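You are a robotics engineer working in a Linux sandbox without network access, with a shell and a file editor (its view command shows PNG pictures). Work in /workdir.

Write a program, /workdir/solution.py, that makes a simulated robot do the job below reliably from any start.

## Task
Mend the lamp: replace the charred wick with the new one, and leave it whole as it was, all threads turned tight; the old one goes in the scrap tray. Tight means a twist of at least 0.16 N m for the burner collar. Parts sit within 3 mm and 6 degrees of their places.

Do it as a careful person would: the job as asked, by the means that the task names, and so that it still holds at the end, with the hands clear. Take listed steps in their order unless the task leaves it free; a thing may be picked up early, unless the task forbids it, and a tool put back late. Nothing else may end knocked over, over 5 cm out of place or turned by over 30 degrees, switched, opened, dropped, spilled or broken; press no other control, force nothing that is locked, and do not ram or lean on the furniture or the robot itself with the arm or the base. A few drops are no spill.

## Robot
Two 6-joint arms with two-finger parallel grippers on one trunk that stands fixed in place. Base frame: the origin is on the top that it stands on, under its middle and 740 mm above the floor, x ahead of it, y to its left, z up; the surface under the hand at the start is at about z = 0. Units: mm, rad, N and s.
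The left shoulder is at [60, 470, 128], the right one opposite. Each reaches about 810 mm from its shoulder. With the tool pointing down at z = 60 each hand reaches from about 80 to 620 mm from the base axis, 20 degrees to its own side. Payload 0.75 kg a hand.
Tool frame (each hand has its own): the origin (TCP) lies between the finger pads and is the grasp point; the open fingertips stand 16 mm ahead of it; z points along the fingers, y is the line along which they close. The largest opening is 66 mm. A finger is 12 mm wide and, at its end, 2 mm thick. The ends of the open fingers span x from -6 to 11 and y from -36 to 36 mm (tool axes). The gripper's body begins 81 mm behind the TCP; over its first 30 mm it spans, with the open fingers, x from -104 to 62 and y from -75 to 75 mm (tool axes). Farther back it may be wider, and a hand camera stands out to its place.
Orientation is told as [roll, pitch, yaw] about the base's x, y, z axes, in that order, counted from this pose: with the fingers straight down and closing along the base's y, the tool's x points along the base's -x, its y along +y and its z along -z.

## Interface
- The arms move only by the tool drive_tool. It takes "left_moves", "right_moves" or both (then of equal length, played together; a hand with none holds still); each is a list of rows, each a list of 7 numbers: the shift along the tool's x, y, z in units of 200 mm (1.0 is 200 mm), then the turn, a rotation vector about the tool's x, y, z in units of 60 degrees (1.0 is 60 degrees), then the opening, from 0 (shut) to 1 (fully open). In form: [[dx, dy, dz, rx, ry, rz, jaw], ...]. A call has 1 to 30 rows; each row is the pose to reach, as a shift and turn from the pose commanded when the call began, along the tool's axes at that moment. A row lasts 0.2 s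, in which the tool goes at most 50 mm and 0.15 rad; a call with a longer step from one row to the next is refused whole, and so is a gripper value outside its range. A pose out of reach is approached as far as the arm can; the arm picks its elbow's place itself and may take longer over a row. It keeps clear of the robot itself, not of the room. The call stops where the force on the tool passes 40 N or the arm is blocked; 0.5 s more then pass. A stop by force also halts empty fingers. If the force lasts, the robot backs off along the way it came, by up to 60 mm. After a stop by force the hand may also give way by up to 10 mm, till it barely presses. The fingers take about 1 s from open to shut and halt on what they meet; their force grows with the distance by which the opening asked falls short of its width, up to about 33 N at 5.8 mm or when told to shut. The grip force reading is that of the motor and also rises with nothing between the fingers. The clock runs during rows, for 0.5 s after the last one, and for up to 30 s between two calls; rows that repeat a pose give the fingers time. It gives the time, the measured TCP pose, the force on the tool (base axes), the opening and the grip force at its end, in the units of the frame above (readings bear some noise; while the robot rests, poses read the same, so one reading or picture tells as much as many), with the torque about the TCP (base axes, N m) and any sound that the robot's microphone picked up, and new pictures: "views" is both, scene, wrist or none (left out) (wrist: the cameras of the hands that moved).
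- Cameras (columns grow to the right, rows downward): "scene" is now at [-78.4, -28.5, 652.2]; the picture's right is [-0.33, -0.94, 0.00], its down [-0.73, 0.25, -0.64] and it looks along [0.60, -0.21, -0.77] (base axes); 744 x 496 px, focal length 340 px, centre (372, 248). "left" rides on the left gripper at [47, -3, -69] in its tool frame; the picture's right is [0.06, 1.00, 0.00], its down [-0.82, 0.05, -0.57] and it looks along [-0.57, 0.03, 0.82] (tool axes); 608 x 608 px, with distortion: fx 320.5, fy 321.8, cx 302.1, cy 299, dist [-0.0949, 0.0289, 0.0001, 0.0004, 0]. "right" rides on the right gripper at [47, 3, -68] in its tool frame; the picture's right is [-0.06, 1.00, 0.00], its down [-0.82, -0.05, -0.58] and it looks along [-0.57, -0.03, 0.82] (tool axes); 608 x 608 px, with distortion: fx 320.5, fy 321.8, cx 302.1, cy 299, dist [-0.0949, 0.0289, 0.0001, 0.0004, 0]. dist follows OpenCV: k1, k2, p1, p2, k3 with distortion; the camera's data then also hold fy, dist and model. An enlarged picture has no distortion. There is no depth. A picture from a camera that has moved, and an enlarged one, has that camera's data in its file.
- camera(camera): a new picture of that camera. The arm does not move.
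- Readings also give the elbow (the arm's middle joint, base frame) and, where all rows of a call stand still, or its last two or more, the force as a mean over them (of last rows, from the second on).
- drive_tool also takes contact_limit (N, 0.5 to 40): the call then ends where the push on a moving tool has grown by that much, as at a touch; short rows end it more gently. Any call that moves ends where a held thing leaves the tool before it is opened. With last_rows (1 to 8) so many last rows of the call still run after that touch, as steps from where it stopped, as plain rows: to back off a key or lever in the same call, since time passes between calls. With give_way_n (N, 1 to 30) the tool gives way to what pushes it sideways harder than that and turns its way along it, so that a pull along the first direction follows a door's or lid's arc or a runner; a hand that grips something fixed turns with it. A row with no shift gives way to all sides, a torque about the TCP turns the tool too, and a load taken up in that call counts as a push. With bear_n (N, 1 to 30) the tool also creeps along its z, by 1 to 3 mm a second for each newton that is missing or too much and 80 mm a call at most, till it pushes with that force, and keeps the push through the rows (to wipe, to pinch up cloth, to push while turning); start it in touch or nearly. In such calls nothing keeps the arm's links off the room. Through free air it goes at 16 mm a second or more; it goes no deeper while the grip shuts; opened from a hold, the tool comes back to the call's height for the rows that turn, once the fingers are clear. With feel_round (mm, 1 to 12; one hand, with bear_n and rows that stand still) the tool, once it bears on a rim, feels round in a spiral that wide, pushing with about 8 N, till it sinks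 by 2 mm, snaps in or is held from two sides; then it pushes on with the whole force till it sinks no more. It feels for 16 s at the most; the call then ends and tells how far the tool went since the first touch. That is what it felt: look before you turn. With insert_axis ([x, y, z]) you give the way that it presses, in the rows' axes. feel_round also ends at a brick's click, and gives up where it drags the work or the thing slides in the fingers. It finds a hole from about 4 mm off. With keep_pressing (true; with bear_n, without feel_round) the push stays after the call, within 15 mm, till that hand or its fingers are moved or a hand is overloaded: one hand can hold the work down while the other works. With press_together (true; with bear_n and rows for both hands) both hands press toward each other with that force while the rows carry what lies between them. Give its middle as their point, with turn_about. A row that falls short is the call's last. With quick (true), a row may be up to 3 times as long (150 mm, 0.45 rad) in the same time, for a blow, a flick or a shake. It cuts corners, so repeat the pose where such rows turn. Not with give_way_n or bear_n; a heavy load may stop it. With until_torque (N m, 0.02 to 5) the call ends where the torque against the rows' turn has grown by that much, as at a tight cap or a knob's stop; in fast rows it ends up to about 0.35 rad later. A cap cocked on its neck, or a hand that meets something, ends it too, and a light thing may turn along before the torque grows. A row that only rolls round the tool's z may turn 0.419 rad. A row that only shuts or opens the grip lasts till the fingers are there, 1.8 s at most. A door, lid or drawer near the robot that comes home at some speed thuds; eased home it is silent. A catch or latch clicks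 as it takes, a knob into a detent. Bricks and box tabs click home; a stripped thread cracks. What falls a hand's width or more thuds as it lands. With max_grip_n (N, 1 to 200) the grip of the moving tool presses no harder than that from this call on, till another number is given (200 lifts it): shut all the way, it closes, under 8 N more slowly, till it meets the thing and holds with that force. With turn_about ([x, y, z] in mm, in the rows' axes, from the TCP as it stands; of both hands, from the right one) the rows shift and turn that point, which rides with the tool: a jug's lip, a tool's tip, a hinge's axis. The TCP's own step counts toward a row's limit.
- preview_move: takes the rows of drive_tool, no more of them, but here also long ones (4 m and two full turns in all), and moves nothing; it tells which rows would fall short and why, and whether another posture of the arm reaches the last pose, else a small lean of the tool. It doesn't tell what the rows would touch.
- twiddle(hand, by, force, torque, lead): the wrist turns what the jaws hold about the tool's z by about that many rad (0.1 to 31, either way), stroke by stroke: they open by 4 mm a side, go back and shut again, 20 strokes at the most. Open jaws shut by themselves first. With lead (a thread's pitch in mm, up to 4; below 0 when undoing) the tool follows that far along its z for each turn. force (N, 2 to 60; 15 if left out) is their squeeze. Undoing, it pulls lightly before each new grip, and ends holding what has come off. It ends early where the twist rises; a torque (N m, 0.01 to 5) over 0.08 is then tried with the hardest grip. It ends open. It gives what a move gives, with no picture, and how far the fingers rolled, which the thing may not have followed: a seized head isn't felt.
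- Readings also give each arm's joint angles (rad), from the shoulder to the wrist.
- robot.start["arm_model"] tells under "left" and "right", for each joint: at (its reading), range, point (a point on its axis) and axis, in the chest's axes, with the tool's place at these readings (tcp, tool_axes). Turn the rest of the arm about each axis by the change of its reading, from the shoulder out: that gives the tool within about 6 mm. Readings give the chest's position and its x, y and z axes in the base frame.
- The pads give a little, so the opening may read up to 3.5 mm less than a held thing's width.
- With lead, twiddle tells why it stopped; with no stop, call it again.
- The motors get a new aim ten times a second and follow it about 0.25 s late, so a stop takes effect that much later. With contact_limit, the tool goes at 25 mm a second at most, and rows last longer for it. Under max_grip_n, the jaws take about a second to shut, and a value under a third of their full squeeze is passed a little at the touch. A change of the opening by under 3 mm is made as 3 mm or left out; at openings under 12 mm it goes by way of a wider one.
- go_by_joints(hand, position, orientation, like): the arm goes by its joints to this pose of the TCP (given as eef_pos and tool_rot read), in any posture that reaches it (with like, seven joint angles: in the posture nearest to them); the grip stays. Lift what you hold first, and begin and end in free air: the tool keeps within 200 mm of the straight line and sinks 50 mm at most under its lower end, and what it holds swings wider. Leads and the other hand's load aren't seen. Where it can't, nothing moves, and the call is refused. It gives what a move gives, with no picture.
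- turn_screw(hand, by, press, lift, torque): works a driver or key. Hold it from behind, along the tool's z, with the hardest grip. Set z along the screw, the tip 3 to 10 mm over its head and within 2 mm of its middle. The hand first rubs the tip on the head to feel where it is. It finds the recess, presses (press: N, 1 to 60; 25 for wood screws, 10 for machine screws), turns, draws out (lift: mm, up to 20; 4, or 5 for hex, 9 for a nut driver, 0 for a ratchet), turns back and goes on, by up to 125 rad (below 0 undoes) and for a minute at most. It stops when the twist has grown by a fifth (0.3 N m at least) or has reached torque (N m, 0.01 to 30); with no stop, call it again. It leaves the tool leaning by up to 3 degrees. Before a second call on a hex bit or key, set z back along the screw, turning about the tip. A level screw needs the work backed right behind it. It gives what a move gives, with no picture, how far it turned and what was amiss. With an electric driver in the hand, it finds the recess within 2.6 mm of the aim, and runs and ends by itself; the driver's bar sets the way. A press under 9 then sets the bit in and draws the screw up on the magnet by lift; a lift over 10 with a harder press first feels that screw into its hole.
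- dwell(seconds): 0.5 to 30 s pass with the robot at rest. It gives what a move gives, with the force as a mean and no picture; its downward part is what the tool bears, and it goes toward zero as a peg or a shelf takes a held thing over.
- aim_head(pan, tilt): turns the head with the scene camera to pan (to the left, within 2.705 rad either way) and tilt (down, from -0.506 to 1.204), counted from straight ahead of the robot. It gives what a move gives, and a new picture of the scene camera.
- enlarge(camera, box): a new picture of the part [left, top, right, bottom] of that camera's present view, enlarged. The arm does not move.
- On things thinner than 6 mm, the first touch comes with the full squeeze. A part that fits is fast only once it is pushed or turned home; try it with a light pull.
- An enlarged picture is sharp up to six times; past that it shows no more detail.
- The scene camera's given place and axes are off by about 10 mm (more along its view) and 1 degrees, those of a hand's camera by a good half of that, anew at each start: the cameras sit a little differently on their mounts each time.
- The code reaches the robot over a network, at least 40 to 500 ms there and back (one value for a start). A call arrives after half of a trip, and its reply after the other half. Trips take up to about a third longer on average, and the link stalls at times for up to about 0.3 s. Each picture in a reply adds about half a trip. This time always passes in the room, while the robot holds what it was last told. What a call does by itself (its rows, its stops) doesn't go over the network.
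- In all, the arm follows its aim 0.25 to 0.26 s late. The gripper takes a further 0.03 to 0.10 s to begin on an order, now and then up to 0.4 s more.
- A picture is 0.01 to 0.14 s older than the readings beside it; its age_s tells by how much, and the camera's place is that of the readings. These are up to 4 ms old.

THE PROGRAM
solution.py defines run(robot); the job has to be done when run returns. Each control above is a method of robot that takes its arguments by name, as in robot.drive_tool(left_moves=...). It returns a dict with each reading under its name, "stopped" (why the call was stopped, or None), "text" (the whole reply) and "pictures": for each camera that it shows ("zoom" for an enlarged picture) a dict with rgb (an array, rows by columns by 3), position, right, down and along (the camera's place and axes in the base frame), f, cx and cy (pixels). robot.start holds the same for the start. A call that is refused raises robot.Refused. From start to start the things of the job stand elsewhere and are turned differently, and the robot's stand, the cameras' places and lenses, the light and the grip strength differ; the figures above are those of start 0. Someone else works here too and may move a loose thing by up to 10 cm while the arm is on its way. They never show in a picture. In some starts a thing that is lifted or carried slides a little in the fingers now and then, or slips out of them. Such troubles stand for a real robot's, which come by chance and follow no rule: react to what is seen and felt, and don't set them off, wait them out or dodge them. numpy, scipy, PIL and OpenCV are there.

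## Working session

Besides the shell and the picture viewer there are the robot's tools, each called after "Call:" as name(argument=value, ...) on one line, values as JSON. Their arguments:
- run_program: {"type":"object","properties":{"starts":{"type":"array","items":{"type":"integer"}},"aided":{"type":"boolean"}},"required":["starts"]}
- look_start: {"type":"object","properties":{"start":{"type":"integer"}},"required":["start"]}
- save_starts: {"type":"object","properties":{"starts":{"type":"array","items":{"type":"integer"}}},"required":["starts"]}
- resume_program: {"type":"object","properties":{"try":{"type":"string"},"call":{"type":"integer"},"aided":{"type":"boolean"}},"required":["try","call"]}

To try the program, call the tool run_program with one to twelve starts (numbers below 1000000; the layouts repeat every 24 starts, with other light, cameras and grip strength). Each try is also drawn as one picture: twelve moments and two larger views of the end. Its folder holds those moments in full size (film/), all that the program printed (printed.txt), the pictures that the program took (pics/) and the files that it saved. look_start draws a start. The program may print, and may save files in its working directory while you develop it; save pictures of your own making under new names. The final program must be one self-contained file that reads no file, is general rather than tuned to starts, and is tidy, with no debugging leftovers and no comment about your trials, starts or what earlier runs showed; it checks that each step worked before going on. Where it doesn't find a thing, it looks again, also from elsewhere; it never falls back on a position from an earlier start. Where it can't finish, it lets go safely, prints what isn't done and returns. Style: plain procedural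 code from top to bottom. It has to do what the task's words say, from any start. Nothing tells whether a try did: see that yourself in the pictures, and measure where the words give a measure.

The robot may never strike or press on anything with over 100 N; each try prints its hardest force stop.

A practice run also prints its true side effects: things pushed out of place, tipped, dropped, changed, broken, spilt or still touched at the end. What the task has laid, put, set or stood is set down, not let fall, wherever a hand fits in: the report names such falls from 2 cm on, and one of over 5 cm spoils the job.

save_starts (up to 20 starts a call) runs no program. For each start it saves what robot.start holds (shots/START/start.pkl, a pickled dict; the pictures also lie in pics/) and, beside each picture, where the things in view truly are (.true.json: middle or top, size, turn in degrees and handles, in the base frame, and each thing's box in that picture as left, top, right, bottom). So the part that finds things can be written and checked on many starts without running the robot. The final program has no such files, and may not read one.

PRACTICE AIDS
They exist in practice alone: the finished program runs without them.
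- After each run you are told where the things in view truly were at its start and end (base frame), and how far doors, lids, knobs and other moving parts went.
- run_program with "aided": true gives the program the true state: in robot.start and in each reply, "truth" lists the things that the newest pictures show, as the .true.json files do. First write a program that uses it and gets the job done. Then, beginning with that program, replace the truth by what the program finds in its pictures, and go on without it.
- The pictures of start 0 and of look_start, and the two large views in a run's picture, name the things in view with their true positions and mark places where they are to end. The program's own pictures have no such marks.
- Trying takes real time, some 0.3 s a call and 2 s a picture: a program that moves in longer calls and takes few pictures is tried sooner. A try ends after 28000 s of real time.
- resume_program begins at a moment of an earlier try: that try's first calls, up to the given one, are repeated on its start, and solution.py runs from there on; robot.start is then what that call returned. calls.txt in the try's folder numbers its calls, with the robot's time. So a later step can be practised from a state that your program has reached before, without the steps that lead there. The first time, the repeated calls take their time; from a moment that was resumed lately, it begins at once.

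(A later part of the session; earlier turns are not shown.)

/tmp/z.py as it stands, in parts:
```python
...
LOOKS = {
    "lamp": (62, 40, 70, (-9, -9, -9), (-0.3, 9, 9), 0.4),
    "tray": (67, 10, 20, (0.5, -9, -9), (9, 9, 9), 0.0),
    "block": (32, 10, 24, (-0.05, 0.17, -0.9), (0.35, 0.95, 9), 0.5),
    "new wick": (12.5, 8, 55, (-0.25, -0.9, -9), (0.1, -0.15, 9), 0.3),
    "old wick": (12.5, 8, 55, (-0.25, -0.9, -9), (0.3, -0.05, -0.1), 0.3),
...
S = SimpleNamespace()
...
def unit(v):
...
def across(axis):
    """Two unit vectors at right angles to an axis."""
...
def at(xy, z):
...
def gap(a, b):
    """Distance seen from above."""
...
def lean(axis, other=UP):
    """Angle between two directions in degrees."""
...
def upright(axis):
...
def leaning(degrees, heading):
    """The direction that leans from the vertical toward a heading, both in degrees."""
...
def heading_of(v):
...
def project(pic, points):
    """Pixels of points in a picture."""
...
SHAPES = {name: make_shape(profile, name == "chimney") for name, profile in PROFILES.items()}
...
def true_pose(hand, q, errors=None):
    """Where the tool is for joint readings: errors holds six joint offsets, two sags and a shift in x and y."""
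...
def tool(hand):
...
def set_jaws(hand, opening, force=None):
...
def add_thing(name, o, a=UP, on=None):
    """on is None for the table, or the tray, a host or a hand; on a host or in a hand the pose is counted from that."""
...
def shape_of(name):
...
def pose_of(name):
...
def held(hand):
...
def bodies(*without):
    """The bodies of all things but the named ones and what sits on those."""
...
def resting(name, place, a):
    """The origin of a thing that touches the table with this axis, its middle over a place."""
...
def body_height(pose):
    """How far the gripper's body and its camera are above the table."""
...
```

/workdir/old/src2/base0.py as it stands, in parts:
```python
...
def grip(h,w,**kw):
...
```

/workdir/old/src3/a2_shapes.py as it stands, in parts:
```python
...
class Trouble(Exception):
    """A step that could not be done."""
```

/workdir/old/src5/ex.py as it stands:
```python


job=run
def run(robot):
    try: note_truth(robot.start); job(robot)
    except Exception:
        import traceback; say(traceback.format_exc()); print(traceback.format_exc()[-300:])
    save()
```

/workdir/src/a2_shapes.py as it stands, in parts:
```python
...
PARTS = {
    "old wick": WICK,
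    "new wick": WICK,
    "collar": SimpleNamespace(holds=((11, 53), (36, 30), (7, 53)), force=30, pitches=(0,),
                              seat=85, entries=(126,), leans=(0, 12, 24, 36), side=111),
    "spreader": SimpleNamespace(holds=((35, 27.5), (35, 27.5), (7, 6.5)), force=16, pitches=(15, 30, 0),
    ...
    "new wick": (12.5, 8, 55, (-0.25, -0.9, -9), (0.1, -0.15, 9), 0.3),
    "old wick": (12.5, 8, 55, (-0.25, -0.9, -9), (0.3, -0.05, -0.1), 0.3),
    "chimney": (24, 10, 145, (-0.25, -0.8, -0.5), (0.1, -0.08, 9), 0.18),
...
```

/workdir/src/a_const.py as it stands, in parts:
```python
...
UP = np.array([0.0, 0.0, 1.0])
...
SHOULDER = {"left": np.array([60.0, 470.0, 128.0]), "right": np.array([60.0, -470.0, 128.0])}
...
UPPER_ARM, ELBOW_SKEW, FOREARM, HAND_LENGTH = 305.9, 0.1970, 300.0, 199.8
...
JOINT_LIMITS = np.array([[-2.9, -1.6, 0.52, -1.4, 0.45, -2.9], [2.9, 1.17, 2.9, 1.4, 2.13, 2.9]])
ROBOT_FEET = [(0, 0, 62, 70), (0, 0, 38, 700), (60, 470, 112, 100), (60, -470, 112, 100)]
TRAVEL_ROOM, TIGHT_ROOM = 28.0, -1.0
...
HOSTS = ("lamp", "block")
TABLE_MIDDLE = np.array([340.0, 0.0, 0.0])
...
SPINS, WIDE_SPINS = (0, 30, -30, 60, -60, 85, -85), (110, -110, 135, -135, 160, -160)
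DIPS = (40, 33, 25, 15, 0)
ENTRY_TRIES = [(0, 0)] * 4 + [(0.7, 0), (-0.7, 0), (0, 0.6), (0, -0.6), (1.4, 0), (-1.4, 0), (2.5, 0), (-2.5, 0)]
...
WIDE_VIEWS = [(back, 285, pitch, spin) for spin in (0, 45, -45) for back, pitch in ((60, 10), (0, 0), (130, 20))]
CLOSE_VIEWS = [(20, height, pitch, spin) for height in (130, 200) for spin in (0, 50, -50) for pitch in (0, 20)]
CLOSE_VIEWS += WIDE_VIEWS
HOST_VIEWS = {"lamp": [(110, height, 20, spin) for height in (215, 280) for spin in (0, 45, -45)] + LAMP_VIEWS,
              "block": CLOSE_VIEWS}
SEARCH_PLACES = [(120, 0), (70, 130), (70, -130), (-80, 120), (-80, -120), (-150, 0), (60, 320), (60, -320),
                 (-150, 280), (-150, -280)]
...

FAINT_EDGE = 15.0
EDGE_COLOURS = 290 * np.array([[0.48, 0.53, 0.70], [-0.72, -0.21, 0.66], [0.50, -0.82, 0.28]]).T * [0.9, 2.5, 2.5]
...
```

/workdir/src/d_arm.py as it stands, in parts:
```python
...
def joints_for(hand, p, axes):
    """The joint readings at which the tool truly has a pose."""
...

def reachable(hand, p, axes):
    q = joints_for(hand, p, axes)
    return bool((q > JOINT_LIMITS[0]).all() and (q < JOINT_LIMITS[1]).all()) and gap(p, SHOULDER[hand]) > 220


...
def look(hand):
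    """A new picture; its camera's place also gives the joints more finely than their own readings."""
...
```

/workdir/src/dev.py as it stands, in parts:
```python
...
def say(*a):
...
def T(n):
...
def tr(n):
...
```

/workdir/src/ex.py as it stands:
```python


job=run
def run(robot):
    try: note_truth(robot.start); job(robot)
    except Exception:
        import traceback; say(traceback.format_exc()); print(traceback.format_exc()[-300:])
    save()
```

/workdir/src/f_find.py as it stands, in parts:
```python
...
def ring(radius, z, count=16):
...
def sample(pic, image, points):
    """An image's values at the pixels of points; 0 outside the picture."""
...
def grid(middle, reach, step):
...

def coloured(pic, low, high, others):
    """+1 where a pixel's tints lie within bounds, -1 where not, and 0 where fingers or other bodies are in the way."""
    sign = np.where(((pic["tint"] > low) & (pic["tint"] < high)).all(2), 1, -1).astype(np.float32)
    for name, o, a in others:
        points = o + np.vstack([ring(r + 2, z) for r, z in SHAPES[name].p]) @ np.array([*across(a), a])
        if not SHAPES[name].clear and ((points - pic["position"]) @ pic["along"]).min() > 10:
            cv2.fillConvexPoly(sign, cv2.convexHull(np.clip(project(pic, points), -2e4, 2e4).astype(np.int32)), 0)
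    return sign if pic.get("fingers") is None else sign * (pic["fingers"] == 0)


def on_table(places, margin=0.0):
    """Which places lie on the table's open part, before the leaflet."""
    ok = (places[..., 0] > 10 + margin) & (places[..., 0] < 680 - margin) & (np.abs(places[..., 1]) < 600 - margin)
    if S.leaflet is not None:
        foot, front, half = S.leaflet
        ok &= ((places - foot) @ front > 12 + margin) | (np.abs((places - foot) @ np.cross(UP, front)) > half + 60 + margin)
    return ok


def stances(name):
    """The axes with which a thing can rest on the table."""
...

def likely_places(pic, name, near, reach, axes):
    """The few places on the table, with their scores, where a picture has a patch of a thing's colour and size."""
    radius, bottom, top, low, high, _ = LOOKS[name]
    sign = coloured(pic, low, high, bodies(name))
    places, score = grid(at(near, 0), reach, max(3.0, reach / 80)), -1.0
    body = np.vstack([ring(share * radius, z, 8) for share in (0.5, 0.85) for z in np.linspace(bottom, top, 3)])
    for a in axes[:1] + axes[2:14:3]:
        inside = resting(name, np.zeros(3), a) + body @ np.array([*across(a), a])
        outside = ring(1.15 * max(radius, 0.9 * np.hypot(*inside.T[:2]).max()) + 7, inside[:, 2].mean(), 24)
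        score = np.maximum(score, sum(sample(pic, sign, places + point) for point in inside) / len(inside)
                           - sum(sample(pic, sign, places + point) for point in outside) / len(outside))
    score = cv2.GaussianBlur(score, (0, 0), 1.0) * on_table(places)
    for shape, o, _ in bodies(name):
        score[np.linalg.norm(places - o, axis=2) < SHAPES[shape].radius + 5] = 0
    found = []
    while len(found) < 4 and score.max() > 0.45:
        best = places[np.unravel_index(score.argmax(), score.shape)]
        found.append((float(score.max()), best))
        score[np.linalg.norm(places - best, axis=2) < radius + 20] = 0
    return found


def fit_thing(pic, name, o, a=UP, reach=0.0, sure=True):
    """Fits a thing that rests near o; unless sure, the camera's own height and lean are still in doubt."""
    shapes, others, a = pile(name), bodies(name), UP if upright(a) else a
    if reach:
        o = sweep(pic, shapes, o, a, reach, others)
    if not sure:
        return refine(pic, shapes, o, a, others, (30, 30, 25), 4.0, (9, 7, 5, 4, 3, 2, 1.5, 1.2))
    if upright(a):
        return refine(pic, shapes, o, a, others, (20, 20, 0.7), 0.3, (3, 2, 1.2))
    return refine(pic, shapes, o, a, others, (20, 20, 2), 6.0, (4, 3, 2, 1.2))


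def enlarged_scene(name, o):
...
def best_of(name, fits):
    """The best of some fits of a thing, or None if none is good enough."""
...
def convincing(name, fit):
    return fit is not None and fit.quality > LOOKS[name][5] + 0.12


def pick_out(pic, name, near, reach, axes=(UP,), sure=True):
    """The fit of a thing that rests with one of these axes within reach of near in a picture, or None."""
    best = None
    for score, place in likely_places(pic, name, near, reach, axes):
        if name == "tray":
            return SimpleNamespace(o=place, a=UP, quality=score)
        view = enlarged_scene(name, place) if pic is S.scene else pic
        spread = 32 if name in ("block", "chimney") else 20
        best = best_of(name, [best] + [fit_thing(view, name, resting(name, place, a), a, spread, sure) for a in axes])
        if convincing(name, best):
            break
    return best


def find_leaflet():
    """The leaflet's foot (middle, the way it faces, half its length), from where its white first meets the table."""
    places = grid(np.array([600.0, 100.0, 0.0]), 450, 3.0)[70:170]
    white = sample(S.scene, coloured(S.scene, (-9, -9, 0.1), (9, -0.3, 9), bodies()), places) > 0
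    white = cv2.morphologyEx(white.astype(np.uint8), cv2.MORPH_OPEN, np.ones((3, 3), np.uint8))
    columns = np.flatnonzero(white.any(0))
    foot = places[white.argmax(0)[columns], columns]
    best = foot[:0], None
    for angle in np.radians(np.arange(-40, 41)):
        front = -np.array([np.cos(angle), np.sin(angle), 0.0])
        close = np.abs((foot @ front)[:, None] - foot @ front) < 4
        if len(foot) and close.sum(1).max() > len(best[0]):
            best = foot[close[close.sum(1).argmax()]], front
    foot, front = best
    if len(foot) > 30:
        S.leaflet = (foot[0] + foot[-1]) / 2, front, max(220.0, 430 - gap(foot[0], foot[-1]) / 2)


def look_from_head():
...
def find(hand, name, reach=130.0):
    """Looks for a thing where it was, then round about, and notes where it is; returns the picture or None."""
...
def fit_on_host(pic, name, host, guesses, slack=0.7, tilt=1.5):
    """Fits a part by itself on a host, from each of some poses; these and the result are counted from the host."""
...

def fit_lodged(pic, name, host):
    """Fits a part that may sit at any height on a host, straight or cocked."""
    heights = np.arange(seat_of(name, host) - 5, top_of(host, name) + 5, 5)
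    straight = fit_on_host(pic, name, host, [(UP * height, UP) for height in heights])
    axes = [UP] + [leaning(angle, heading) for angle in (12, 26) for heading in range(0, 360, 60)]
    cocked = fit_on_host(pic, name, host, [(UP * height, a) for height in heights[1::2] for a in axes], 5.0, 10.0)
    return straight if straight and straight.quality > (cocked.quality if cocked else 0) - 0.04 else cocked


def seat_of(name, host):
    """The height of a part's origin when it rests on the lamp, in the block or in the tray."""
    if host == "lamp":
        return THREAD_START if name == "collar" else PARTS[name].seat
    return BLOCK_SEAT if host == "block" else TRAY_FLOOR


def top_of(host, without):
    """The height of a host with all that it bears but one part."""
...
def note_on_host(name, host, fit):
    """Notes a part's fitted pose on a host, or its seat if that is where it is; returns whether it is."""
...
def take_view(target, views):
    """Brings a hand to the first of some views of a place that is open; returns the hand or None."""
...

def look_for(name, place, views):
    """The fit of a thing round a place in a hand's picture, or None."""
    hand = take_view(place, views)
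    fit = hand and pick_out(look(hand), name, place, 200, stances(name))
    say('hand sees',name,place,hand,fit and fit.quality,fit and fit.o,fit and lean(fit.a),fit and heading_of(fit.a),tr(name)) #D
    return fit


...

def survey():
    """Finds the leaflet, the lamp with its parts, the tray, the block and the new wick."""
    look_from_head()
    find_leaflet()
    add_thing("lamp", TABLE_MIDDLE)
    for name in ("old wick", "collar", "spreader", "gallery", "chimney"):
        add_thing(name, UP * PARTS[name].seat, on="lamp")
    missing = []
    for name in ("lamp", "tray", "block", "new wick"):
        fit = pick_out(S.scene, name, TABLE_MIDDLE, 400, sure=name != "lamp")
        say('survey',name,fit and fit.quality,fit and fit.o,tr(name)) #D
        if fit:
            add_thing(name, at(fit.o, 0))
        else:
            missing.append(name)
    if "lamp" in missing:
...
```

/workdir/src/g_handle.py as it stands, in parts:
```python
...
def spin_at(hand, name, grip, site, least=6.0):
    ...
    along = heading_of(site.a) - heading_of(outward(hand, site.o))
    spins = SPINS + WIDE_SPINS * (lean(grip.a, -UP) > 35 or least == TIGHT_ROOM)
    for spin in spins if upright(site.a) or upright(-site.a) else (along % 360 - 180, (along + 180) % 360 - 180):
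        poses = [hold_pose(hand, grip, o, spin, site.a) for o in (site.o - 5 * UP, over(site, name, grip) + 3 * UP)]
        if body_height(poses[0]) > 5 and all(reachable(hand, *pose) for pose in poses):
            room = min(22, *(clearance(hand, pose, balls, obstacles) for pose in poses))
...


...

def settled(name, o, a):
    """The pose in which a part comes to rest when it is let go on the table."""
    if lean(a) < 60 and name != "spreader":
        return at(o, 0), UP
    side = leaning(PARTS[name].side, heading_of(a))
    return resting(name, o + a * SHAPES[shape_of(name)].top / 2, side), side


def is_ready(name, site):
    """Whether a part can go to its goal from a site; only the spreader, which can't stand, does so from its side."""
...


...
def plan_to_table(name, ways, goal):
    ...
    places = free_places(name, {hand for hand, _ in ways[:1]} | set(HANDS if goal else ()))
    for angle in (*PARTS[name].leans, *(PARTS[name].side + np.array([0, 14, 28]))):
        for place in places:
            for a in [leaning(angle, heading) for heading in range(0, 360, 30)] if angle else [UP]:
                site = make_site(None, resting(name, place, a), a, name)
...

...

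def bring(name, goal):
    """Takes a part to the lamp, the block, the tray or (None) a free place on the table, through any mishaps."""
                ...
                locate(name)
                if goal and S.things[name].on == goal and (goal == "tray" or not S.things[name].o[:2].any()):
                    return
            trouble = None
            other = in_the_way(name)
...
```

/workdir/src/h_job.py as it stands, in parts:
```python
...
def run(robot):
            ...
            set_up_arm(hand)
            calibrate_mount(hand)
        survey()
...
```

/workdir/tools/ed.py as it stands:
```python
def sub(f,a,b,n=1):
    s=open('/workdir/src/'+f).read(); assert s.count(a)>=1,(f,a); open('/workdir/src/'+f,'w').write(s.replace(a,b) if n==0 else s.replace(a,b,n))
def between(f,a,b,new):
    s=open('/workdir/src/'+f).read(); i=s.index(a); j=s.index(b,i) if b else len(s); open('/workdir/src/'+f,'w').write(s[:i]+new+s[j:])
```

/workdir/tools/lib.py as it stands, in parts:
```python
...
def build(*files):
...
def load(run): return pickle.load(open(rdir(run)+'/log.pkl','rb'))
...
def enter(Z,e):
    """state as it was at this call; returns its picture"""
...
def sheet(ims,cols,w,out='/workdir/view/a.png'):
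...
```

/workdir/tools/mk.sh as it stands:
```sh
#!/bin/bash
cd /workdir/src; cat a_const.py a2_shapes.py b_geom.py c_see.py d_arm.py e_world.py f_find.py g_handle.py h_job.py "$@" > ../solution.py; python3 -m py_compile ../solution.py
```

View /workdir/view/a.png

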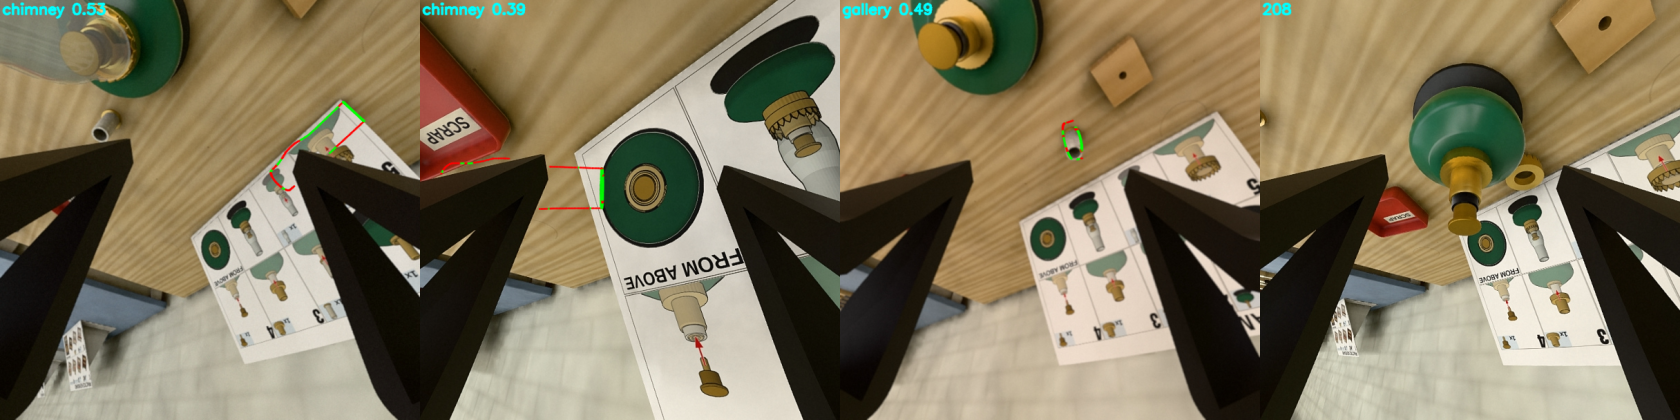

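```bash
cd /workdir/tools; cat s1.py | head -30; cat > q.py <<'E'
from ed import *
between('f_find.py','def coloured(','def on_table(','''def coloured(pic, low, high, others):
    """1 where a pixel's tints lie within bounds and neither the fingers, the leaflet nor other bodies are in the way."""
    mask = ((pic["tint"] > low) & (pic["tint"] < high)).all(2).astype(np.float32)
    hulls = [o + np.vstack([ring(r + 2, z) for r, z in SHAPES[name].p]) @ np.array([*across(a), a])
             for name, o, a in others if not SHAPES[name].clear]
    if S.leaflet is not None:
        foot, front, half = S.leaflet
        corners = grid(np.zeros(3), 1, 0.125) @ [half * np.cross(UP, front), 145 * UP - 65 * front, UP]
        corners += foot + 135 * UP - 50 * front
        hulls += [corners[i:i + 2, j:j + 2].reshape(4, 3) for i in range(16) for j in range(16)]
    for points in hulls:
        sights = points - pic["position"]
        if (sights @ pic["along"] - 0.3 * np.linalg.norm(sights, axis=1)).min() > 0:
            cv2.fillConvexPoly(mask, cv2.convexHull(np.clip(project(pic, points), -2e4, 2e4).astype(np.int32)), 0)
    return mask if pic.get("fingers") is None else mask * (pic["fingers"] == 0)


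''')
between('f_find.py','def likely_places(','def fit_thing(','''def patch_score(pic, mask, name, o, a):
    """How much more of a thing's colour there is within it than round it, with its origin at each of some places."""
    radius, bottom, top = LOOKS[name][:3]
    inside = np.vstack([ring(share * radius, z, 8) for share in (0.5, 0.85) for z in np.linspace(bottom, top, 3)])
    inside = inside @ np.array([*across(a), a])
    middle = inside.mean(0)
    outside = middle + ring(1.15 * max(radius, 0.9 * np.hypot(*(inside - middle).T[:2]).max()) + 7, 0, 24)
    return (sum(sample(pic, mask, o + point) for point in inside) / len(inside)
            - sum(sample(pic, mask, o + point) for point in outside) / len(outside))


def likely_places(pic, mask, name, near, reach, axes):
    """The few places on the table, with their scores, where a picture has a patch of a thing's colour and size."""
    places = grid(at(near, 0), reach, max(3.0, reach / 80))
    score = np.max([patch_score(pic, mask, name, places + resting(name, np.zeros(3), a), a)
                    for a in axes[:1] + axes[2:14:3]], 0)
    score = cv2.GaussianBlur(score, (0, 0), 1.0) * on_table(places)
    for shape, o, _ in bodies(name):
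        score[np.linalg.norm(places - o, axis=2) < SHAPES[shape].radius + 5] = 0
    found = []
    while len(found) < 4 and score.max() > LEAST_PATCH:
        best = places[np.unravel_index(score.argmax(), score.shape)]
        found.append((float(score.max()), best))
        score[np.linalg.norm(places - best, axis=2) < LOOKS[name][0] + 20] = 0
    return found


''')
between('f_find.py','def pick_out(','def find_leaflet(','''def pick_out(pic, name, near, reach, axes=(UP,), sure=True):
    """The fit of a thing that rests with one of these axes within reach of near in a picture, or None."""
    best, mask = None, coloured(pic, *LOOKS[name][3:5], bodies(name))
    for score, place in likely_places(pic, mask, name, near, reach, axes):
        if name == "tray":
            return SimpleNamespace(o=place, a=UP, quality=score)
        view = enlarged_scene(name, place) if pic is S.scene else pic
        spread = 32 if name in ("block", "chimney") else 20
        fits = [fit_thing(view, name, resting(name, place, a), a, spread, sure) for a in axes]
        best = best_of(name, [best] + [fit for fit in fits if patch_score(pic, mask, name, fit.o, fit.a) > LEAST_PATCH])
        if convincing(name, best):
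            break
    return best


''')
sub('a_const.py','FAINT_EDGE = 15.0','FAINT_EDGE, LEAST_PATCH = 15.0, 0.22')
between('f_find.py','def fit_lodged(','def seat_of(','''def fit_lodged(pic, name, host):
    """Fits a part that may sit at any height on a host, straight or cocked."""
    heights = np.arange(seat_of(name, host) - 5, top_of(host, name) + 5, 5)
    straight = fit_on_host(pic, name, host, [(UP * height, UP) for height in heights])
    step, heights = (4, heights[2:3]) if name == "chimney" else (13, heights[1::2])
    axes = [leaning(k * step, heading) for k in range(1, 27 // step + 1) for heading in np.arange(6 * k) * 60 / k]
    cocked = fit_on_host(pic, name, host, [(UP * height, a) for height in heights for a in axes], 5.0, 10.0)
    return straight if straight and straight.quality > (cocked.quality if cocked else 0) - 0.04 else cocked


''')
E
python3 q.py
```

```text
from lib import *
import time
Z=build(); S=Z.S; ims=[]
for s in range(24,36):
    L=load(f'013_start{s}'); e=[e for e in L if e['name']=='aim_head'][0]
    sc=enter(Z,e); S.scene=sc; e['truth']=L[-1]['truth']
    zs={x['tag']:Z.prepared(raw(x)) for x in L if x['name']=='enlarge'}
    out=[]; t=time.time()
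    for n in ('lamp','tray','block','new wick'):
        c=Z.likely_places(sc,n,np.array([300,50,0.]),400)
        o=c[0][1] if c else None; q=0
        if c and n in zs:
            Z.add_thing(n,o)
            if n=='lamp':
                for p in ('old wick','collar','spreader','gallery','chimney'): Z.add_thing(p,[0,0,Z.PARTS[p].seat],'lamp')
            f=Z.fit_thing(zs[n],n,o,12+Z.SHAPES[Z.shape_of(n)].top/6,n!='lamp'); q=f.quality; o=f.o
            if s<28: ims.append(overlay(zs[n],f.edges,f.weights))
        if c: Z.add_thing(n,o)
        out.append('%s %s %s q%.2f %s'%(n[:3],np.round([x[0] for x in c],1),c and (c[0][1]-T(e,n))[:2].round(),q,c and (o-T(e,n)).round()))
    Z.find_leaflet(); lf=e['truth'].get('lamp leaflet')
    print(s,' | '.join(out),'| leaf',S.leaflet and (S.leaflet[0][:2].round(),round(np.degrees(np.arctan2(-S.leaflet[1][1],-S.leaflet[1][0]))-90),round(S.leaflet[2])),lf and (lf['centre'][:2],lf['yaw']),'%.1fs'%(time.time()-t))
sheet(ims,6,320)
```

```bash
cd /workdir/tools; cat > q.py <<'E'
from ed import *
sub('f_find.py','''        sights = points - pic["position"]
        if (sights @ pic["along"] - 0.3 * np.linalg.norm(sights, axis=1)).min() > 0:
''','''        if ((points - pic["position"]) @ pic["along"]).min() > 10:
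''')
E
python3 q.py; cat > s2.py <<'E'
"""colour scores of true things in head and hand pictures of logged runs"""
from lib import *
import collections
Z=build(); S=Z.S; R=collections.defaultdict(list)
for d in sorted(glob.glob('/workdir/runs/02[1345]*')):
    L=load(d.split('/')[-1]); seen=collections.Counter()
    for k,e in enumerate(L):
        if not e['pics'] or e['name']=='enlarge' or 'calibrate_mount' in e['chain']: continue
        if e['name']=='aim_head':
            if 'survey' in e['chain']:
                pic=enter(Z,e); nx=[x for x in L[k:] if 'calibrate<survey' in x['chain']][0]['S']; S.things=copy.deepcopy(nx['things']); S.leaflet=nx['leaflet']
            else: pic=enter(Z,e)
            cam='head'
        else:
            if k%9: continue
            pic=enter(Z,e); cam='hand'
        for n,t in S.things.items():
            if t.on is not None or (cam=='hand' and (seen[n]>3 or n=='tray')): continue
            if cam=='head' and n in Z.PARTS and n!='new wick' and 'survey' in e['chain']: continue
            if not Z.upright(t.a) or t.o[2]>5: continue
            if cam=='hand':
                uv=Z.project(pic,t.o+Z.ring(35,20,8)); 
                if not ((uv>30).all() and (uv<570).all()) or Z.sample(pic,pic['fingers'],t.o+Z.ring(35,20,8)).any() or np.linalg.norm(t.o-pic['position'])>420 or (t.o-pic['position'])@pic['along']<50: continue
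                seen[n]+=1
            m=Z.coloured(pic,*Z.LOOKS[n][3:5],Z.bodies(n))
            R[cam,n].append((float(Z.patch_score(pic,m,n,Z.grid(t.o,15,3),Z.UP).max()),d[-11:],k+1))
for key in sorted(R):
    v=sorted(R[key]); print(key,len(v),np.percentile([x[0] for x in v],[0,10,25,50,90]),[(x[1][2:3]+'_'+x[1][-2:],x[2]) for x in v[:3]])
E
python3 s2.py
```

```text
Traceback (most recent call last):
  File "/workdir/tools/s2.py", line 11, in <module>
    pic=enter(Z,e); nx=[x for x in L[k:] if 'calibrate<survey' in x['chain']][0]['S']; S.things=copy.deepcopy(nx['things']); S.leaflet=nx['leaflet']
                       ~~~~~~~~~~~~~~~~~~~~~~~~~~~~~~~~~~~~~~~~~~~~~~~~~~~~~~^^^
IndexError: list index out of range
```

```bash
cd /workdir/tools; sed -i "s/pic=enter(Z,e); nx=\[x for x in L\[k:\] if 'calibrate<survey' in x\['chain'\]\]\[0\]\['S'\];/pic=enter(Z,e); nx=([x for x in L[k:] if 'calibrate<survey' in x['chain']] or [e])[0]['S'];/" s2.py; python3 s2.py
```

```text
('hand', 'block') 28 [0.   0.45 0.52 0.55 0.75] [('1_37', 298), ('3_62', 280), ('3_47', 298)]
('hand', 'chimney') 2 [0.56 0.56 0.57 0.57 0.58] [('1_38', 145), ('1_38', 127)]
('hand', 'collar') 10 [0.54 0.6  0.63 0.69 0.85] [('3_47', 307), ('1_36', 334), ('1_36', 379)]
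('hand', 'gallery') 10 [0.71 0.71 0.73 0.75 0.96] [('3_62', 280), ('5_52', 325), ('3_47', 244)]
('hand', 'lamp') 62 [0.12 0.45 0.6  0.64 0.81] [('3_45', 73), ('4_45', 73), ('1_38', 73)]
('hand', 'new wick') 25 [0.   0.17 0.19 0.25 0.7 ] [('3_42', 244), ('5_52', 118), ('3_43', 136)]
('head', 'block') 82 [0.38 0.5  0.54 0.58 0.62] [('5_52', 459), ('5_51', 145), ('5_51', 171)]
('head', 'chimney') 49 [0.38 0.44 0.46 0.46 0.5 ] [('3_45', 296), ('5_52', 268), ('5_52', 283)]
('head', 'collar') 3 [0.85 0.88 0.92 0.98 1.  ] [('1_41', 402), ('3_45', 296), ('1_36', 414)]
('head', 'gallery') 26 [0.81 0.81 0.83 0.83 0.98] [('5_52', 247), ('5_52', 278), ('5_52', 288)]
('head', 'lamp') 84 [0.75 0.75 0.77 0.77 0.79] [('1_36', 6), ('1_40', 7), ('3_45', 7)]
('head', 'new wick') 82 [0.27 0.58 0.6  0.64 0.75] [('5_51', 119), ('5_51', 132), ('5_51', 210)]
('head', 'tray') 84 [0.73 0.75 0.77 0.81 0.85] [('5_52', 6), ('5_52', 42), ('5_52', 158)]
```

```bash
cd /workdir/tools; cat > q.py <<'E'
from lib import *
Z=build(); S=Z.S; ims=[]
for run,k,n in (('023_start42',244,'new wick'),('025_start52',118,'new wick'),('023_start43',136,'new wick'),('023_start45',299,'new wick'),('024_start45',0,'old wick'),('024_start49',0,'old wick'),('021_start37',0,'old wick'),('021_start40',0,'old wick')):
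    L=load(run)
    if not k: k=[i for i,e in enumerate(L) if e['pics'] and 'let_go' in e['chain'] and e['S']['things']['old wick'].on=='tray'][0]+1
    pic=enter(Z,L[k-1]); t=S.things[n]; f=Z.fit_thing(pic,n,t.o,Z.UP,25)
    side=Z.unit(Z.at(pic['position']-f.o,0))
    P=np.array([f.o+12.5*side+Z.UP*z for z in (12,22,32,42,52)]); T_=np.array([Z.sample(pic,pic['tint'][...,i],P) for i in range(3)])
    print(run,n,'%.2f'%f.quality,*[T_[i].round(2) for i in range(3)])
    u=Z.project(pic,f.o+Z.UP*27).astype(int); m=Z.coloured(pic,*Z.LOOKS[n][3:5],Z.bodies(n))
    r=110 if n=='old wick' else 50
    for im in (pic['rgb'],(pic['rgb']*(0.3+0.7*m[...,None])).astype(np.uint8)):
        ims.append(cv2.getRectSubPix(im,(2*r,2*r),tuple(u.astype(float))))
sheet(ims,8,180)
E
python3 q.py
```

```text
023_start42 new wick 0.00 [0.23 0.25 0.27 0.3  0.29] [2.02 2.05 1.98 2.12 2.01] [-1.12 -1.16 -1.16 -1.24 -1.22]
025_start52 new wick 0.37 [0.13 0.15 0.15 0.14 0.13] [1.76 1.64 1.62 1.52 1.39] [-1.2  -1.1  -1.06 -1.01 -0.95]
023_start43 new wick 0.74 [ 0.11  0.05  0.01 -0.05  0.01] [ 0.09  0.45  0.17 -0.11  0.18] [-2.52 -0.34  0.18 -1.15 -0.49]
023_start45 new wick 0.29 [ 0.01 -0.08 -0.09 -0.1  -0.1 ] [ 0.27 -0.3  -0.35 -0.36 -0.35] [-0.32 -0.02  0.09  0.15  0.16]
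024_start45 old wick 0.65 [ 0.13  0.07  0.07  0.04 -0.04] [-0.   -0.13 -0.15 -0.18 -0.4 ] [-0.8  -0.56 -0.51 -0.43 -0.58]
024_start49 old wick 0.67 [0.23 0.21 0.21 0.22 0.12] [0.4  0.4  0.44 0.54 0.05] [-1.04 -0.98 -0.95 -0.96 -1.71]
021_start37 old wick 0.66 [0.26 0.25 0.24 0.21 0.12] [0.45 0.43 0.46 0.45 0.04] [-1.1  -0.95 -0.96 -0.9  -1.6 ]
021_start40 old wick 0.65 [0.28 0.26 0.24 0.23 0.13] [0.58 0.54 0.57 0.62 0.06] [-1.26 -1.06 -0.98 -1.03 -1.79]
```

View /workdir/view/a.png

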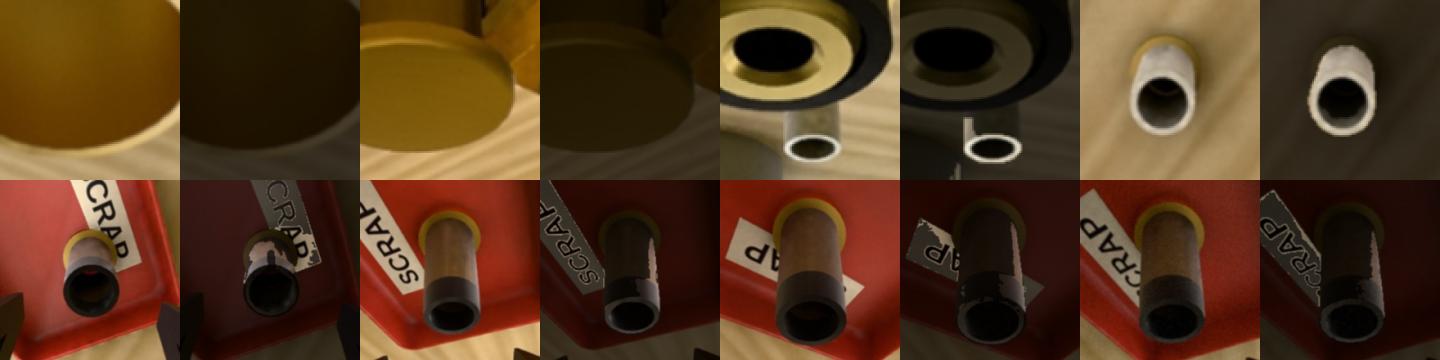

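```bash
cd /workdir/tools; cat > q.py <<'E'
from ed import *
sub('a2_shapes.py','"old wick": (12.5, 8, 55, (-0.25, -0.9, -9), (0.3, -0.05, -0.1), 0.3)','"old wick": (12.5, 8, 55, (-0.25, -0.9, -9), (0.35, 0.7, -0.4), 0.35)')
sub('a_const.py','LEAST_PATCH = 15.0, 0.22','LEAST_PATCH = 15.0, 0.18')
between('f_find.py','def look_for(','def survey(','''def look_for(name, hand, place):
    """The fit of a thing round a place in a hand's picture, or None."""
    fit = hand and pick_out(look(hand), name, place, 200, stances(name))
    say('hand sees',name,place,hand,fit and fit.quality,fit and fit.o,fit and lean(fit.a),fit and heading_of(fit.a),tr(name)) #D
    return fit


def search(name, lodged=None):
    """Finds a thing on the table, from the head and from the hands, unless a fit of it on a host is better."""
    look_from_head()
    fit = pick_out(S.scene, name, TABLE_MIDDLE, 480, stances(name), sure=name != "lamp")
    say('head sees',name,fit and fit.quality,fit and fit.o,fit and lean(fit.a),fit and heading_of(fit.a),tr(name)) #D
    if fit and name in PARTS:
        middle = fit.o + fit.a * SHAPES[shape_of(name)].top / 2
        hand = take_view(middle, CLOSE_VIEWS)
        fit = look_for(name, hand, middle) if hand else fit
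    for shift in SEARCH_PLACES if name != "lamp" else ():
        if not convincing(name, fit):
            place = S.things["lamp"].o + at(shift, 0)
            fit = best_of(name, [fit, look_for(name, take_view(place, WIDE_VIEWS), place)])
    fit = best_of(name, [fit, lodged])
    if fit is None:
        raise Trouble(f"the {name} is nowhere to be seen")
    if fit is not lodged:
        in_tray = name in PARTS and "tray" in S.things and gap(fit.o + 20 * fit.a, S.things["tray"].o) < 60
        add_thing(name, fit.o if name in PARTS else at(fit.o, 0), fit.a, "tray" if in_tray else None)


def locate(name):
    """Finds a part that may have fallen: on a host that it was near, or on the table."""
    (o, a), lodged = pose_of(name), None
    add_thing(name, o, a)
    host = min(HOSTS, key=lambda host: gap(o, S.things[host].o))
    hand = gap(o, S.things[host].o) < 120 and take_view(S.things[host].o, HOST_VIEWS[host])
    pic = hand and find(hand, host)
    if pic:
        lodged = fit_lodged(pic, name, host)
    if lodged:
        note_on_host(name, host, lodged)
    if not convincing(name, lodged):
        search(name, lodged)


''')
sub('f_find.py','fit.quality > LOOKS[name][5] + 0.12','fit.quality > LOOKS[name][5] + 0.15')
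sub('a_const.py','CLOSE_VIEWS += WIDE_VIEWS','CLOSE_VIEWS += WIDE_VIEWS + [(100, 200, 0, 85), (100, 200, 0, -85)]')
sub('a_const.py','ROBOT_FEET = [(0, 0, 62, 70), (0, 0, 38, 700), (60, 470, 112, 100), (60, -470, 112, 100)]','''ROBOT_FEET = [(0, 0, 62, 70), (0, 0, 38, 700), (60, 470, 112, 100), (60, -470, 112, 100), (60, 470, 65, 220),
              (60, -470, 65, 220)]''')
sub('d_arm.py','''def reachable(hand, p, axes):
    q = joints_for(hand, p, axes)
    return bool((q > JOINT_LIMITS[0]).all() and (q < JOINT_LIMITS[1]).all()) and gap(p, SHOULDER[hand]) > 220''','''def reachable(hand, p, axes, margin=0.0):
    q, wrist = joints_for(hand, p, axes), p - HAND_LENGTH * axes[:, 2]
    return (bool((q > JOINT_LIMITS[0] + margin).all() and (q < JOINT_LIMITS[1] - margin).all())
            and min(gap(p, SHOULDER[hand]), gap(wrist, SHOULDER[hand]) + 50) > 165)''')
E
python3 q.py; python3 p1.py | cut -c1-110; sed -n 1,70p p1.py | tail -45
```

```text
0 l20(0,0) l0(0,0) l15(0,0) l0(0,0) r15(0,0) r15(0,0) l0(0,0) l15(0,0) l0(0,0) l20(0,0) 0s
1 l20(0,0) l0(0,-85) l15(0,0) l0(0,30) r30(0,30) l0(0,0) l0(30,0) l15(0,0) l0(-85,0) l20(0,0) 0s
2 l20(0,0) l0(0,-30) l15(0,0) l0(0,0) r15(0,0) r15(0,0) l0(0,0) l15(0,0) l0(-30,0) l20(0,0) 0s
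3 l20(0,0) l0(0,0) l15(0,0) l0(0,-30) l0(0,0)>r0(0,0) l0(0,0) l0(-30,0) l15(0,0) l0(0,0) l20(0,0) 0s
4 l20(0,0) l0(0,0) l15(0,0) l0(0,0) l15(0,-30)>r0(30,0) l30(30,0) l0(0,0) l15(0,0) l0(0,0) l20(0,0) 0s
5 l20(0,0) l0(0,0) l15(0,0) l0(0,0) l30(0,0) l0(30,0) l0(0,0) l15(0,0) l0(0,0) l20(0,0) 0s
6 l20(0,0) l0(0,0) l15(0,0) l0(0,30) l30(0,30) l15(30,0) l0(30,0) l15(0,0) l0(0,0) l20(0,0) 0s
7 r20(0,0) r0(0,0) l30(0,30) r0(0,0) r0(0,0) r30(30,0) r0(0,0) l30(30,0) r0(0,0) r20(0,0) 0s
8 l20(0,0) l0(0,0) l15(0,0) l0(0,60) r15(0,0) l0(30,0) l0(60,0) l15(0,0) l0(0,0) l20(0,0) 0s
9 l20(0,0) l0(0,0) l15(0,0) l0(0,0) r30(0,30) l15(0,0) l0(0,0) l15(0,0) l0(0,0) l20(0,0) 0s
10 l20(0,0) l0(0,0) l15(0,-30) l0(0,0) l15(0,0)>r0(0,0) l0(0,0) l0(0,0) l15(-30,0) l0(0,0) l20(0,0) 0s
11 l20(0,0) l0(0,-30) l15(0,0) l0(0,30) r30(0,30) l15(0,0) l0(30,0) l15(0,0) l0(-30,0) l20(0,0) 0s
12 l20(0,0) l0(0,0) l15(0,0) l0(0,85) r30(0,30) l30(0,0) l0(85,0) l15(0,0) l0(0,0) l20(0,0) 0s
13 l20(0,0) l0(0,0) l15(0,0) l0(0,0) r30(0,30) r30(30,0) l0(0,0) l15(0,0) l0(0,0) l20(0,0) 0s
14 l20(0,0) l0(0,30) l15(0,0) l0(0,0) r15(0,0) r15(0,0) l0(0,0) l15(0,0) l0(30,0) l20(0,0) 0s
15 l20(0,0) l0(0,30) l15(0,0) l0(0,0) l30(0,0) l0(0,0) l0(0,0) l15(0,0) l0(30,0) l20(0,0) 0s
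16 l20(0,0) l0(0,-30) l15(0,0) l0(0,30) r30(0,30) l0(-85,0) l0(30,0) l15(0,0) l0(-30,0) l20(0,0) 0s
17 l20(0,0) l0(0,0) l15(0,-30) l0(0,30) l0(0,0)>r0(0,0) l0(0,0) l0(30,0) l15(-60,0) l0(0,0) l20(0,0) 0s
18 l20(0,0) l0(0,0) l15(0,0) l0(0,0) l15(0,0)>r0(0,0) l0(0,0) l0(0,0) l15(0,0) l0(0,0) l20(0,0) 0s
19 l20(0,0) l0(0,30) l15(0,-30) l0(0,30) r15(0,0) l0(0,0) l0(30,0) l15(-30,0) l0(30,0) l20(0,0) 0s
20 l20(0,0) l0(0,0) l15(0,0) l0(0,0) l15(0,0) r0(30,0)>l30(30,0) l0(0,0) l15(0,0) l0(0,0) l20(0,0) 0s
21 l20(0,0) l0(0,0) l15(0,-30) l0(0,0) l0(0,0) l0(0,0) l0(0,0) l15(-30,0) l0(0,0) l20(0,0) 0s
22 l20(0,0) l0(0,0) l15(0,0) l0(0,30) r15(0,0) l30(-85,0) l0(30,0) l15(0,0) l0(0,0) l20(0,0) 0s
23 l20(0,0) l0(0,0) l15(0,-30) l0(0,0) l0(0,0)>r0(0,0) l0(60,0) l0(0,0) l15(-30,0) l0(0,0) l20(0,0) 0s
        t=th.get(NAMES[n]); Z.add_thing(n,Z.at(t['centre'],0) if t else [350,220,0] if n=='block' else [330,-220,0] if n=='tray' else [400,0,0])
    for n in ("old wick", "collar", "spreader", "gallery", "chimney"): Z.add_thing(n,Z.UP*Z.PARTS[n].seat,on='lamp')
    lf=th.get('lamp leaflet',dict(centre=[600,50],yaw=-90)); y=np.radians(lf['yaw']+90); front=-np.array([np.cos(y),np.sin(y),0])
    S.leaflet=(Z.at(lf['centre'],0)+front*96,front,220.)
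    g=Z.grid(Z.TABLE_MIDDLE,600,20.).reshape(-1,3); ok=(np.abs(g[:,1])<500)&(g[:,0]>50)
    for n,r in (('lamp',120),('tray',130),('block',90),('new wick',60)): ok&=np.linalg.norm(g-S.things[n].o,axis=1)>r
    for h in Z.HANDS: ok&=np.linalg.norm(g-Z.at(Z.SHOULDER[h],0),axis=1)>200
    S.bare=g[ok]; S.main=min(Z.HANDS,key=lambda h:Z.gap(Z.SHOULDER[h],S.things['lamp'].o))
def bring(name,goal):
    out=[]
    for k in range(5):
        o=Z.in_the_way(name)
        if o: out.append('['+o+' '+bring(o,None)+']')
        src=Z.present_site(name)
        h,g,site=Z.plan_carry(name,goal)
        sp=[Z.spin_at(h,name,g,x,l) for x in (src,site) for l in (6,-1.)]
        out.append('%s%d(%s,%s)%s'%(h[0],round(Z.lean(g.a,-Z.UP)),'%d'%sp[0] if sp[0] is not None else 'T%d'%sp[1],'%d'%sp[2],'' if Z.upright(site.a) else '/%d'%round(Z.lean(site.a))))
        if site.host in Z.HOSTS: Z.add_thing(name,Z.UP*Z.seat_of(name,site.host),on=site.host)
        else: o,a=Z.settled(name,site.o,site.a); Z.add_thing(name,o,a,site.host)
        if site.host==goal and Z.upright(S.things[name].a): return '>'.join(out)
    raise Z.Trouble('loop '+'>'.join(out))
if len(sys.argv)<2:
    for s in range(24):
        setup(s); t=time.time(); out=[]
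        for _,n,g in Z.STEPS:
            try: out.append(bring(n,g))
            except Z.Trouble as e: out.append('FAIL '+n); break
        print(s,' '.join(out),'%.0fs'%(time.time()-t))
else:
    rng=np.random.default_rng(int(sys.argv[1])); import collections; res=collections.defaultdict(list)
    for it in range(int(sys.argv[2])):
        s=rng.integers(24); setup(s); k=rng.integers(10)
        for _,n,g in Z.STEPS[:k]: bring(n,g)
        _,n,g=Z.STEPS[k]; flip=rng.random()<.25
        a=-Z.UP if flip else Z.leaning(Z.PARTS[n].side,rng.uniform(0,360))
        while 1:
            p=S.things['lamp'].o+Z.at(rng.normal(0,130,2),0); o=Z.resting(n,p,a); sh=Z.SHAPES[Z.shape_of(n)]
            pts=[o+a*z for z in np.linspace(0,sh.top,5)]
            if all(Z.on_table(q,sh.radius) and np.hypot(*q[:2])>70+sh.radius and all(Z.gap(q,b[1])>Z.OBSTACLE_RADIUS.get(b[0],Z.SHAPES[b[0]].radius)+sh.radius for b in Z.bodies(n)) for q in pts): break
        Z.add_thing(n,o,a); t=time.time()
        try: r=bring(n,g)
        except Z.Trouble as e: r='FAIL '+str(e)[:40]+' p %s lamp %d head %d'%(p[:2].round(),Z.gap(p,S.things['lamp'].o),Z.heading_of(a))
        res[n.split()[-1],flip].append(r)
        if len(sys.argv)>3: print(s,k,n,flip,r,'%.0fs'%(time.time()-t))
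    for key in sorted(res): print(key,len(res[key]),sum('FAIL' in r for r in res[key]),[r[-34:] for r in res[key] if 'FAIL' in r][:4],[r for r in res[key] if 'FAIL' not in r][:2])
```

```bash
cd /workdir/tools; cat > q.py <<'E'
from ed import *
sub('a_const.py','DIPS = (40, 33, 25, 15, 0)','DIPS = (40, 33, 25, 15, 0, -15, -30)')
sub('g_handle.py','''    spins = SPINS + WIDE_SPINS * (lean(grip.a, -UP) > 35 or least == TIGHT_ROOM)
''','''    steep, tight = lean(grip.a, -UP) > 33, least == TIGHT_ROOM
    spins, margin = SPINS + WIDE_SPINS * (steep or tight), 0.06 * (steep and not tight)
''')
sub('g_handle.py','''body_height(poses[0]) > 5 and all(reachable(hand, *pose) for pose in poses)''','''body_height(poses[0]) > 3 + 120 * margin and all(reachable(hand, *pose, margin) for pose in poses)''')
between('g_handle.py','def settled(','def is_ready(','''def settled(name, o, a):
    """The pose in which a part comes to rest when it is let go on the table."""
    if lean(a) < 60 and name != "spreader":
        return at(o, 0), UP
    axis = leaning(PARTS[name].side, heading_of(a)) if lean(a) < 150 else -UP
    return resting(name, o + a * SHAPES[shape_of(name)].top / 2, axis), axis


''')
sub('g_handle.py','''np.array([0, 14, 28]))):''','''np.array([0, 14, 26])), 180):''')
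sub('g_handle.py','''range(0, 360, 30)] if angle else [UP]:''','''range(0, 360, 30 if angle % 180 else 360)]:''')
sub('g_handle.py','''                if goal and S.things[name].on == goal and (goal == "tray" or not S.things[name].o[:2].any()):
                    return
''','''                if may_stay(name, goal):
                    return
''')
sub('g_handle.py','''def bring(name, goal):''','''def may_stay(name, goal):
    """Whether a part has come to rest at its goal after a mishap; the spreader may as well wait on the table."""
    thing = S.things[name]
    if thing.on in HOSTS:
        return thing.on == goal and not thing.o[:2].any()
    return (thing.on, goal) in (("tray", "tray"), (None, "block"))


def bring(name, goal):''')
E
python3 q.py; sed -i "s/        Z.add_thing(n,o,a); t=time.time()/        Z.add_thing(n,o,a); t=time.time(); g='lamp' if g=='block' else g/" p1.py; (timeout 550 python3 p1.py 1 70 > /tmp/a.txt &) ; timeout 550 python3 p1.py 2 70 | cut -c1-260; sleep 20; cut -c1-260 /tmp/a.txt
```

```text
('chimney', False) 15 2 ['lam p [116.  -7.] lamp 131 head 88', 'b p [133. 437.] lamp 414 head -154'] ['r95(-55,85)', 'r55(-140,30)>l20(0,0)']
('chimney', True) 1 0 [] ['l140(-110,71)/95>l55(71,60)']
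('collar', False) 8 2 ['amp p [390.  44.] lamp 106 head 54', 'bl p [ 90. -69.] lamp 267 head -97'] ['l96(157,86)/111>l78(86,84)/24', 'l78(10,-68)/24>l0(0,0)']
('collar', True) 7 0 [] ['l140(135,67)/111>l78(67,65)/24', 'r140(60,-45)/111>r71(-45,-44)/24>l0(0,0)']
('gallery', False) 8 3 ['lam p [124.  23.] lamp 214 head 91', 'm p [443.  17.] lamp 100 head -135', 'am p [429.  35.] lamp 124 head -24'] ['l75(-100,-143)/45', 'l50(122,64)/15']
('gallery', True) 3 0 [] ['r140(110,130)/104>l50(-66,-72)/15', 'l140(60,140)/104>l57(140,-96)/30']
('spreader', False) 12 1 ['e la p [315.  30.] lamp 88 head 70'] ['[chimney l20(0,0)]>l61(18,-24)/20>r36(40,160)', 'l43(-26,30)']
('spreader', True) 4 0 [] ['l140(135,-71)/102>r36(-43,110)', 'r140(30,80)/102>l36(39,85)']
('wick', False) 10 1 ['tr p [327.  43.] lamp 92 head -142'] ['r94(-38,53)/94>r61(53,106)/7>r0(0,0)', 'l61(-102,-68)/7>r0(0,0)']
('wick', True) 2 0 [] ['r165(160,46)/120>r54(-133,-138)/7>l30(30,0)', 'l140(110,-74)/108>r54(-39,137)/7>r0(0,0)']
('chimney', False) 8 1 ['lam p [357.  86.] lamp 128 head -7'] ['[new wick r0(0,0)]>r62(-122,60)', 'l95(23,-85)']
('chimney', True) 2 0 [] ['l140(-85,53)/95>l55(-126,135)>l20(0,0)', 'l140(30,71)/95>l55(71,60)']
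('collar', False) 10 3 ['amp p [333.  33.] lamp 115 head 68', 'bl p [367.  33.] lamp 112 head -10', 'bl p [178.  90.] lamp 108 head -45'] ['l71(-49,84)/24', 'l71(40,-95)/24']
('collar', True) 2 0 [] ['l140(135,48)/111>l71(48,47)/24', 'l140(135,-110)/111>l71(69,-52)/24']
('gallery', False) 14 4 [' tab p [65. 83.] lamp 190 head 136', 'lam p [231. 173.] lamp 116 head -9', 'tab p [162. 247.] lamp 115 head 49', 'b p [135.  16.] lamp 113 head -159'] ['r90(-133,-41)/45', 'l50(134,-70)/15>l0(0,0)']
('gallery', True) 5 0 [] ['l147(-135,106)/104>r50(-42,-73)/15>l0(0,0)', 'r140(30,-104)/104>l57(44,-43)/30']
('spreader', False) 9 1 ['la p [383.  34.] lamp 103 head -31'] ['l91(152,83)/76>r36(99,110)', '[gallery l0(30,0)]>l43(-119,30)']
('spreader', True) 3 0 [] ['r140(85,124)/102>l43(-62,85)', 'l140(110,92)/102>l36(-87,60)']
('wick', False) 14 5 ['e la p [313.  31.] lamp 90 head 51', 'he tr p [255. 169.] lamp 99 head 9', 'la p [341. 126.] lamp 125 head 142', 'tr p [174. 166.] lamp 169 head 137'] ['l94(T-110,93)/94>l54(-86,-118)/7>r0(0,0)', 'l94(59,84)/94>l54(-95,79)/7>r15(0,0)']
('wick', True) 3 0 [] ['l140(-85,66)/108>r61(-64,88)/7>l0(0,0)', 'r140(85,-87)/108>r61(-87,90)/7>r0(0,0)']
```

```bash
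cd /workdir; cat > src/x5.py <<'E'


import sys as _sys
DONE=set(); _take_over=take_over; _follow=follow; RNG=[None]; ARMED={}
def take_over(hand,name,grip):
    _take_over(hand,name,grip)
    f=_sys._getframe(1)
    while f.f_code.co_name!='bring': f=f.f_back
    key=(name,f.f_locals.get('goal'))
    if RNG[0] is None: RNG[0]=np.random.default_rng(int(1000*abs(S.things['lamp'].o[0]))%9973)
    if key not in DONE: ARMED[hand]=(tool(hand)[0],RNG[0].uniform(30,90))
    DONE.add(key)
def follow(hand,path,free=True):
    if hand in ARMED and held(hand):
        p0,D=ARMED[hand]; name=held(hand)
        for i,q in enumerate(path):
            if np.linalg.norm(true_pose(hand,q)[0]-p0)>D:
                del ARMED[hand]; _follow(hand,path[:i+1]); say('DROP',name,'%.0f'%D,pose_of(name)[0])
                set_jaws(hand,S.things[name].girth+8); set_jaws(hand,0)
                raise Trouble('test drop')
    _follow(hand,path,free)
E
tools/mk.sh dev.py ex.py x5.py; cd tools; python3 p1.py | grep -c FAIL
```

```text
0
```

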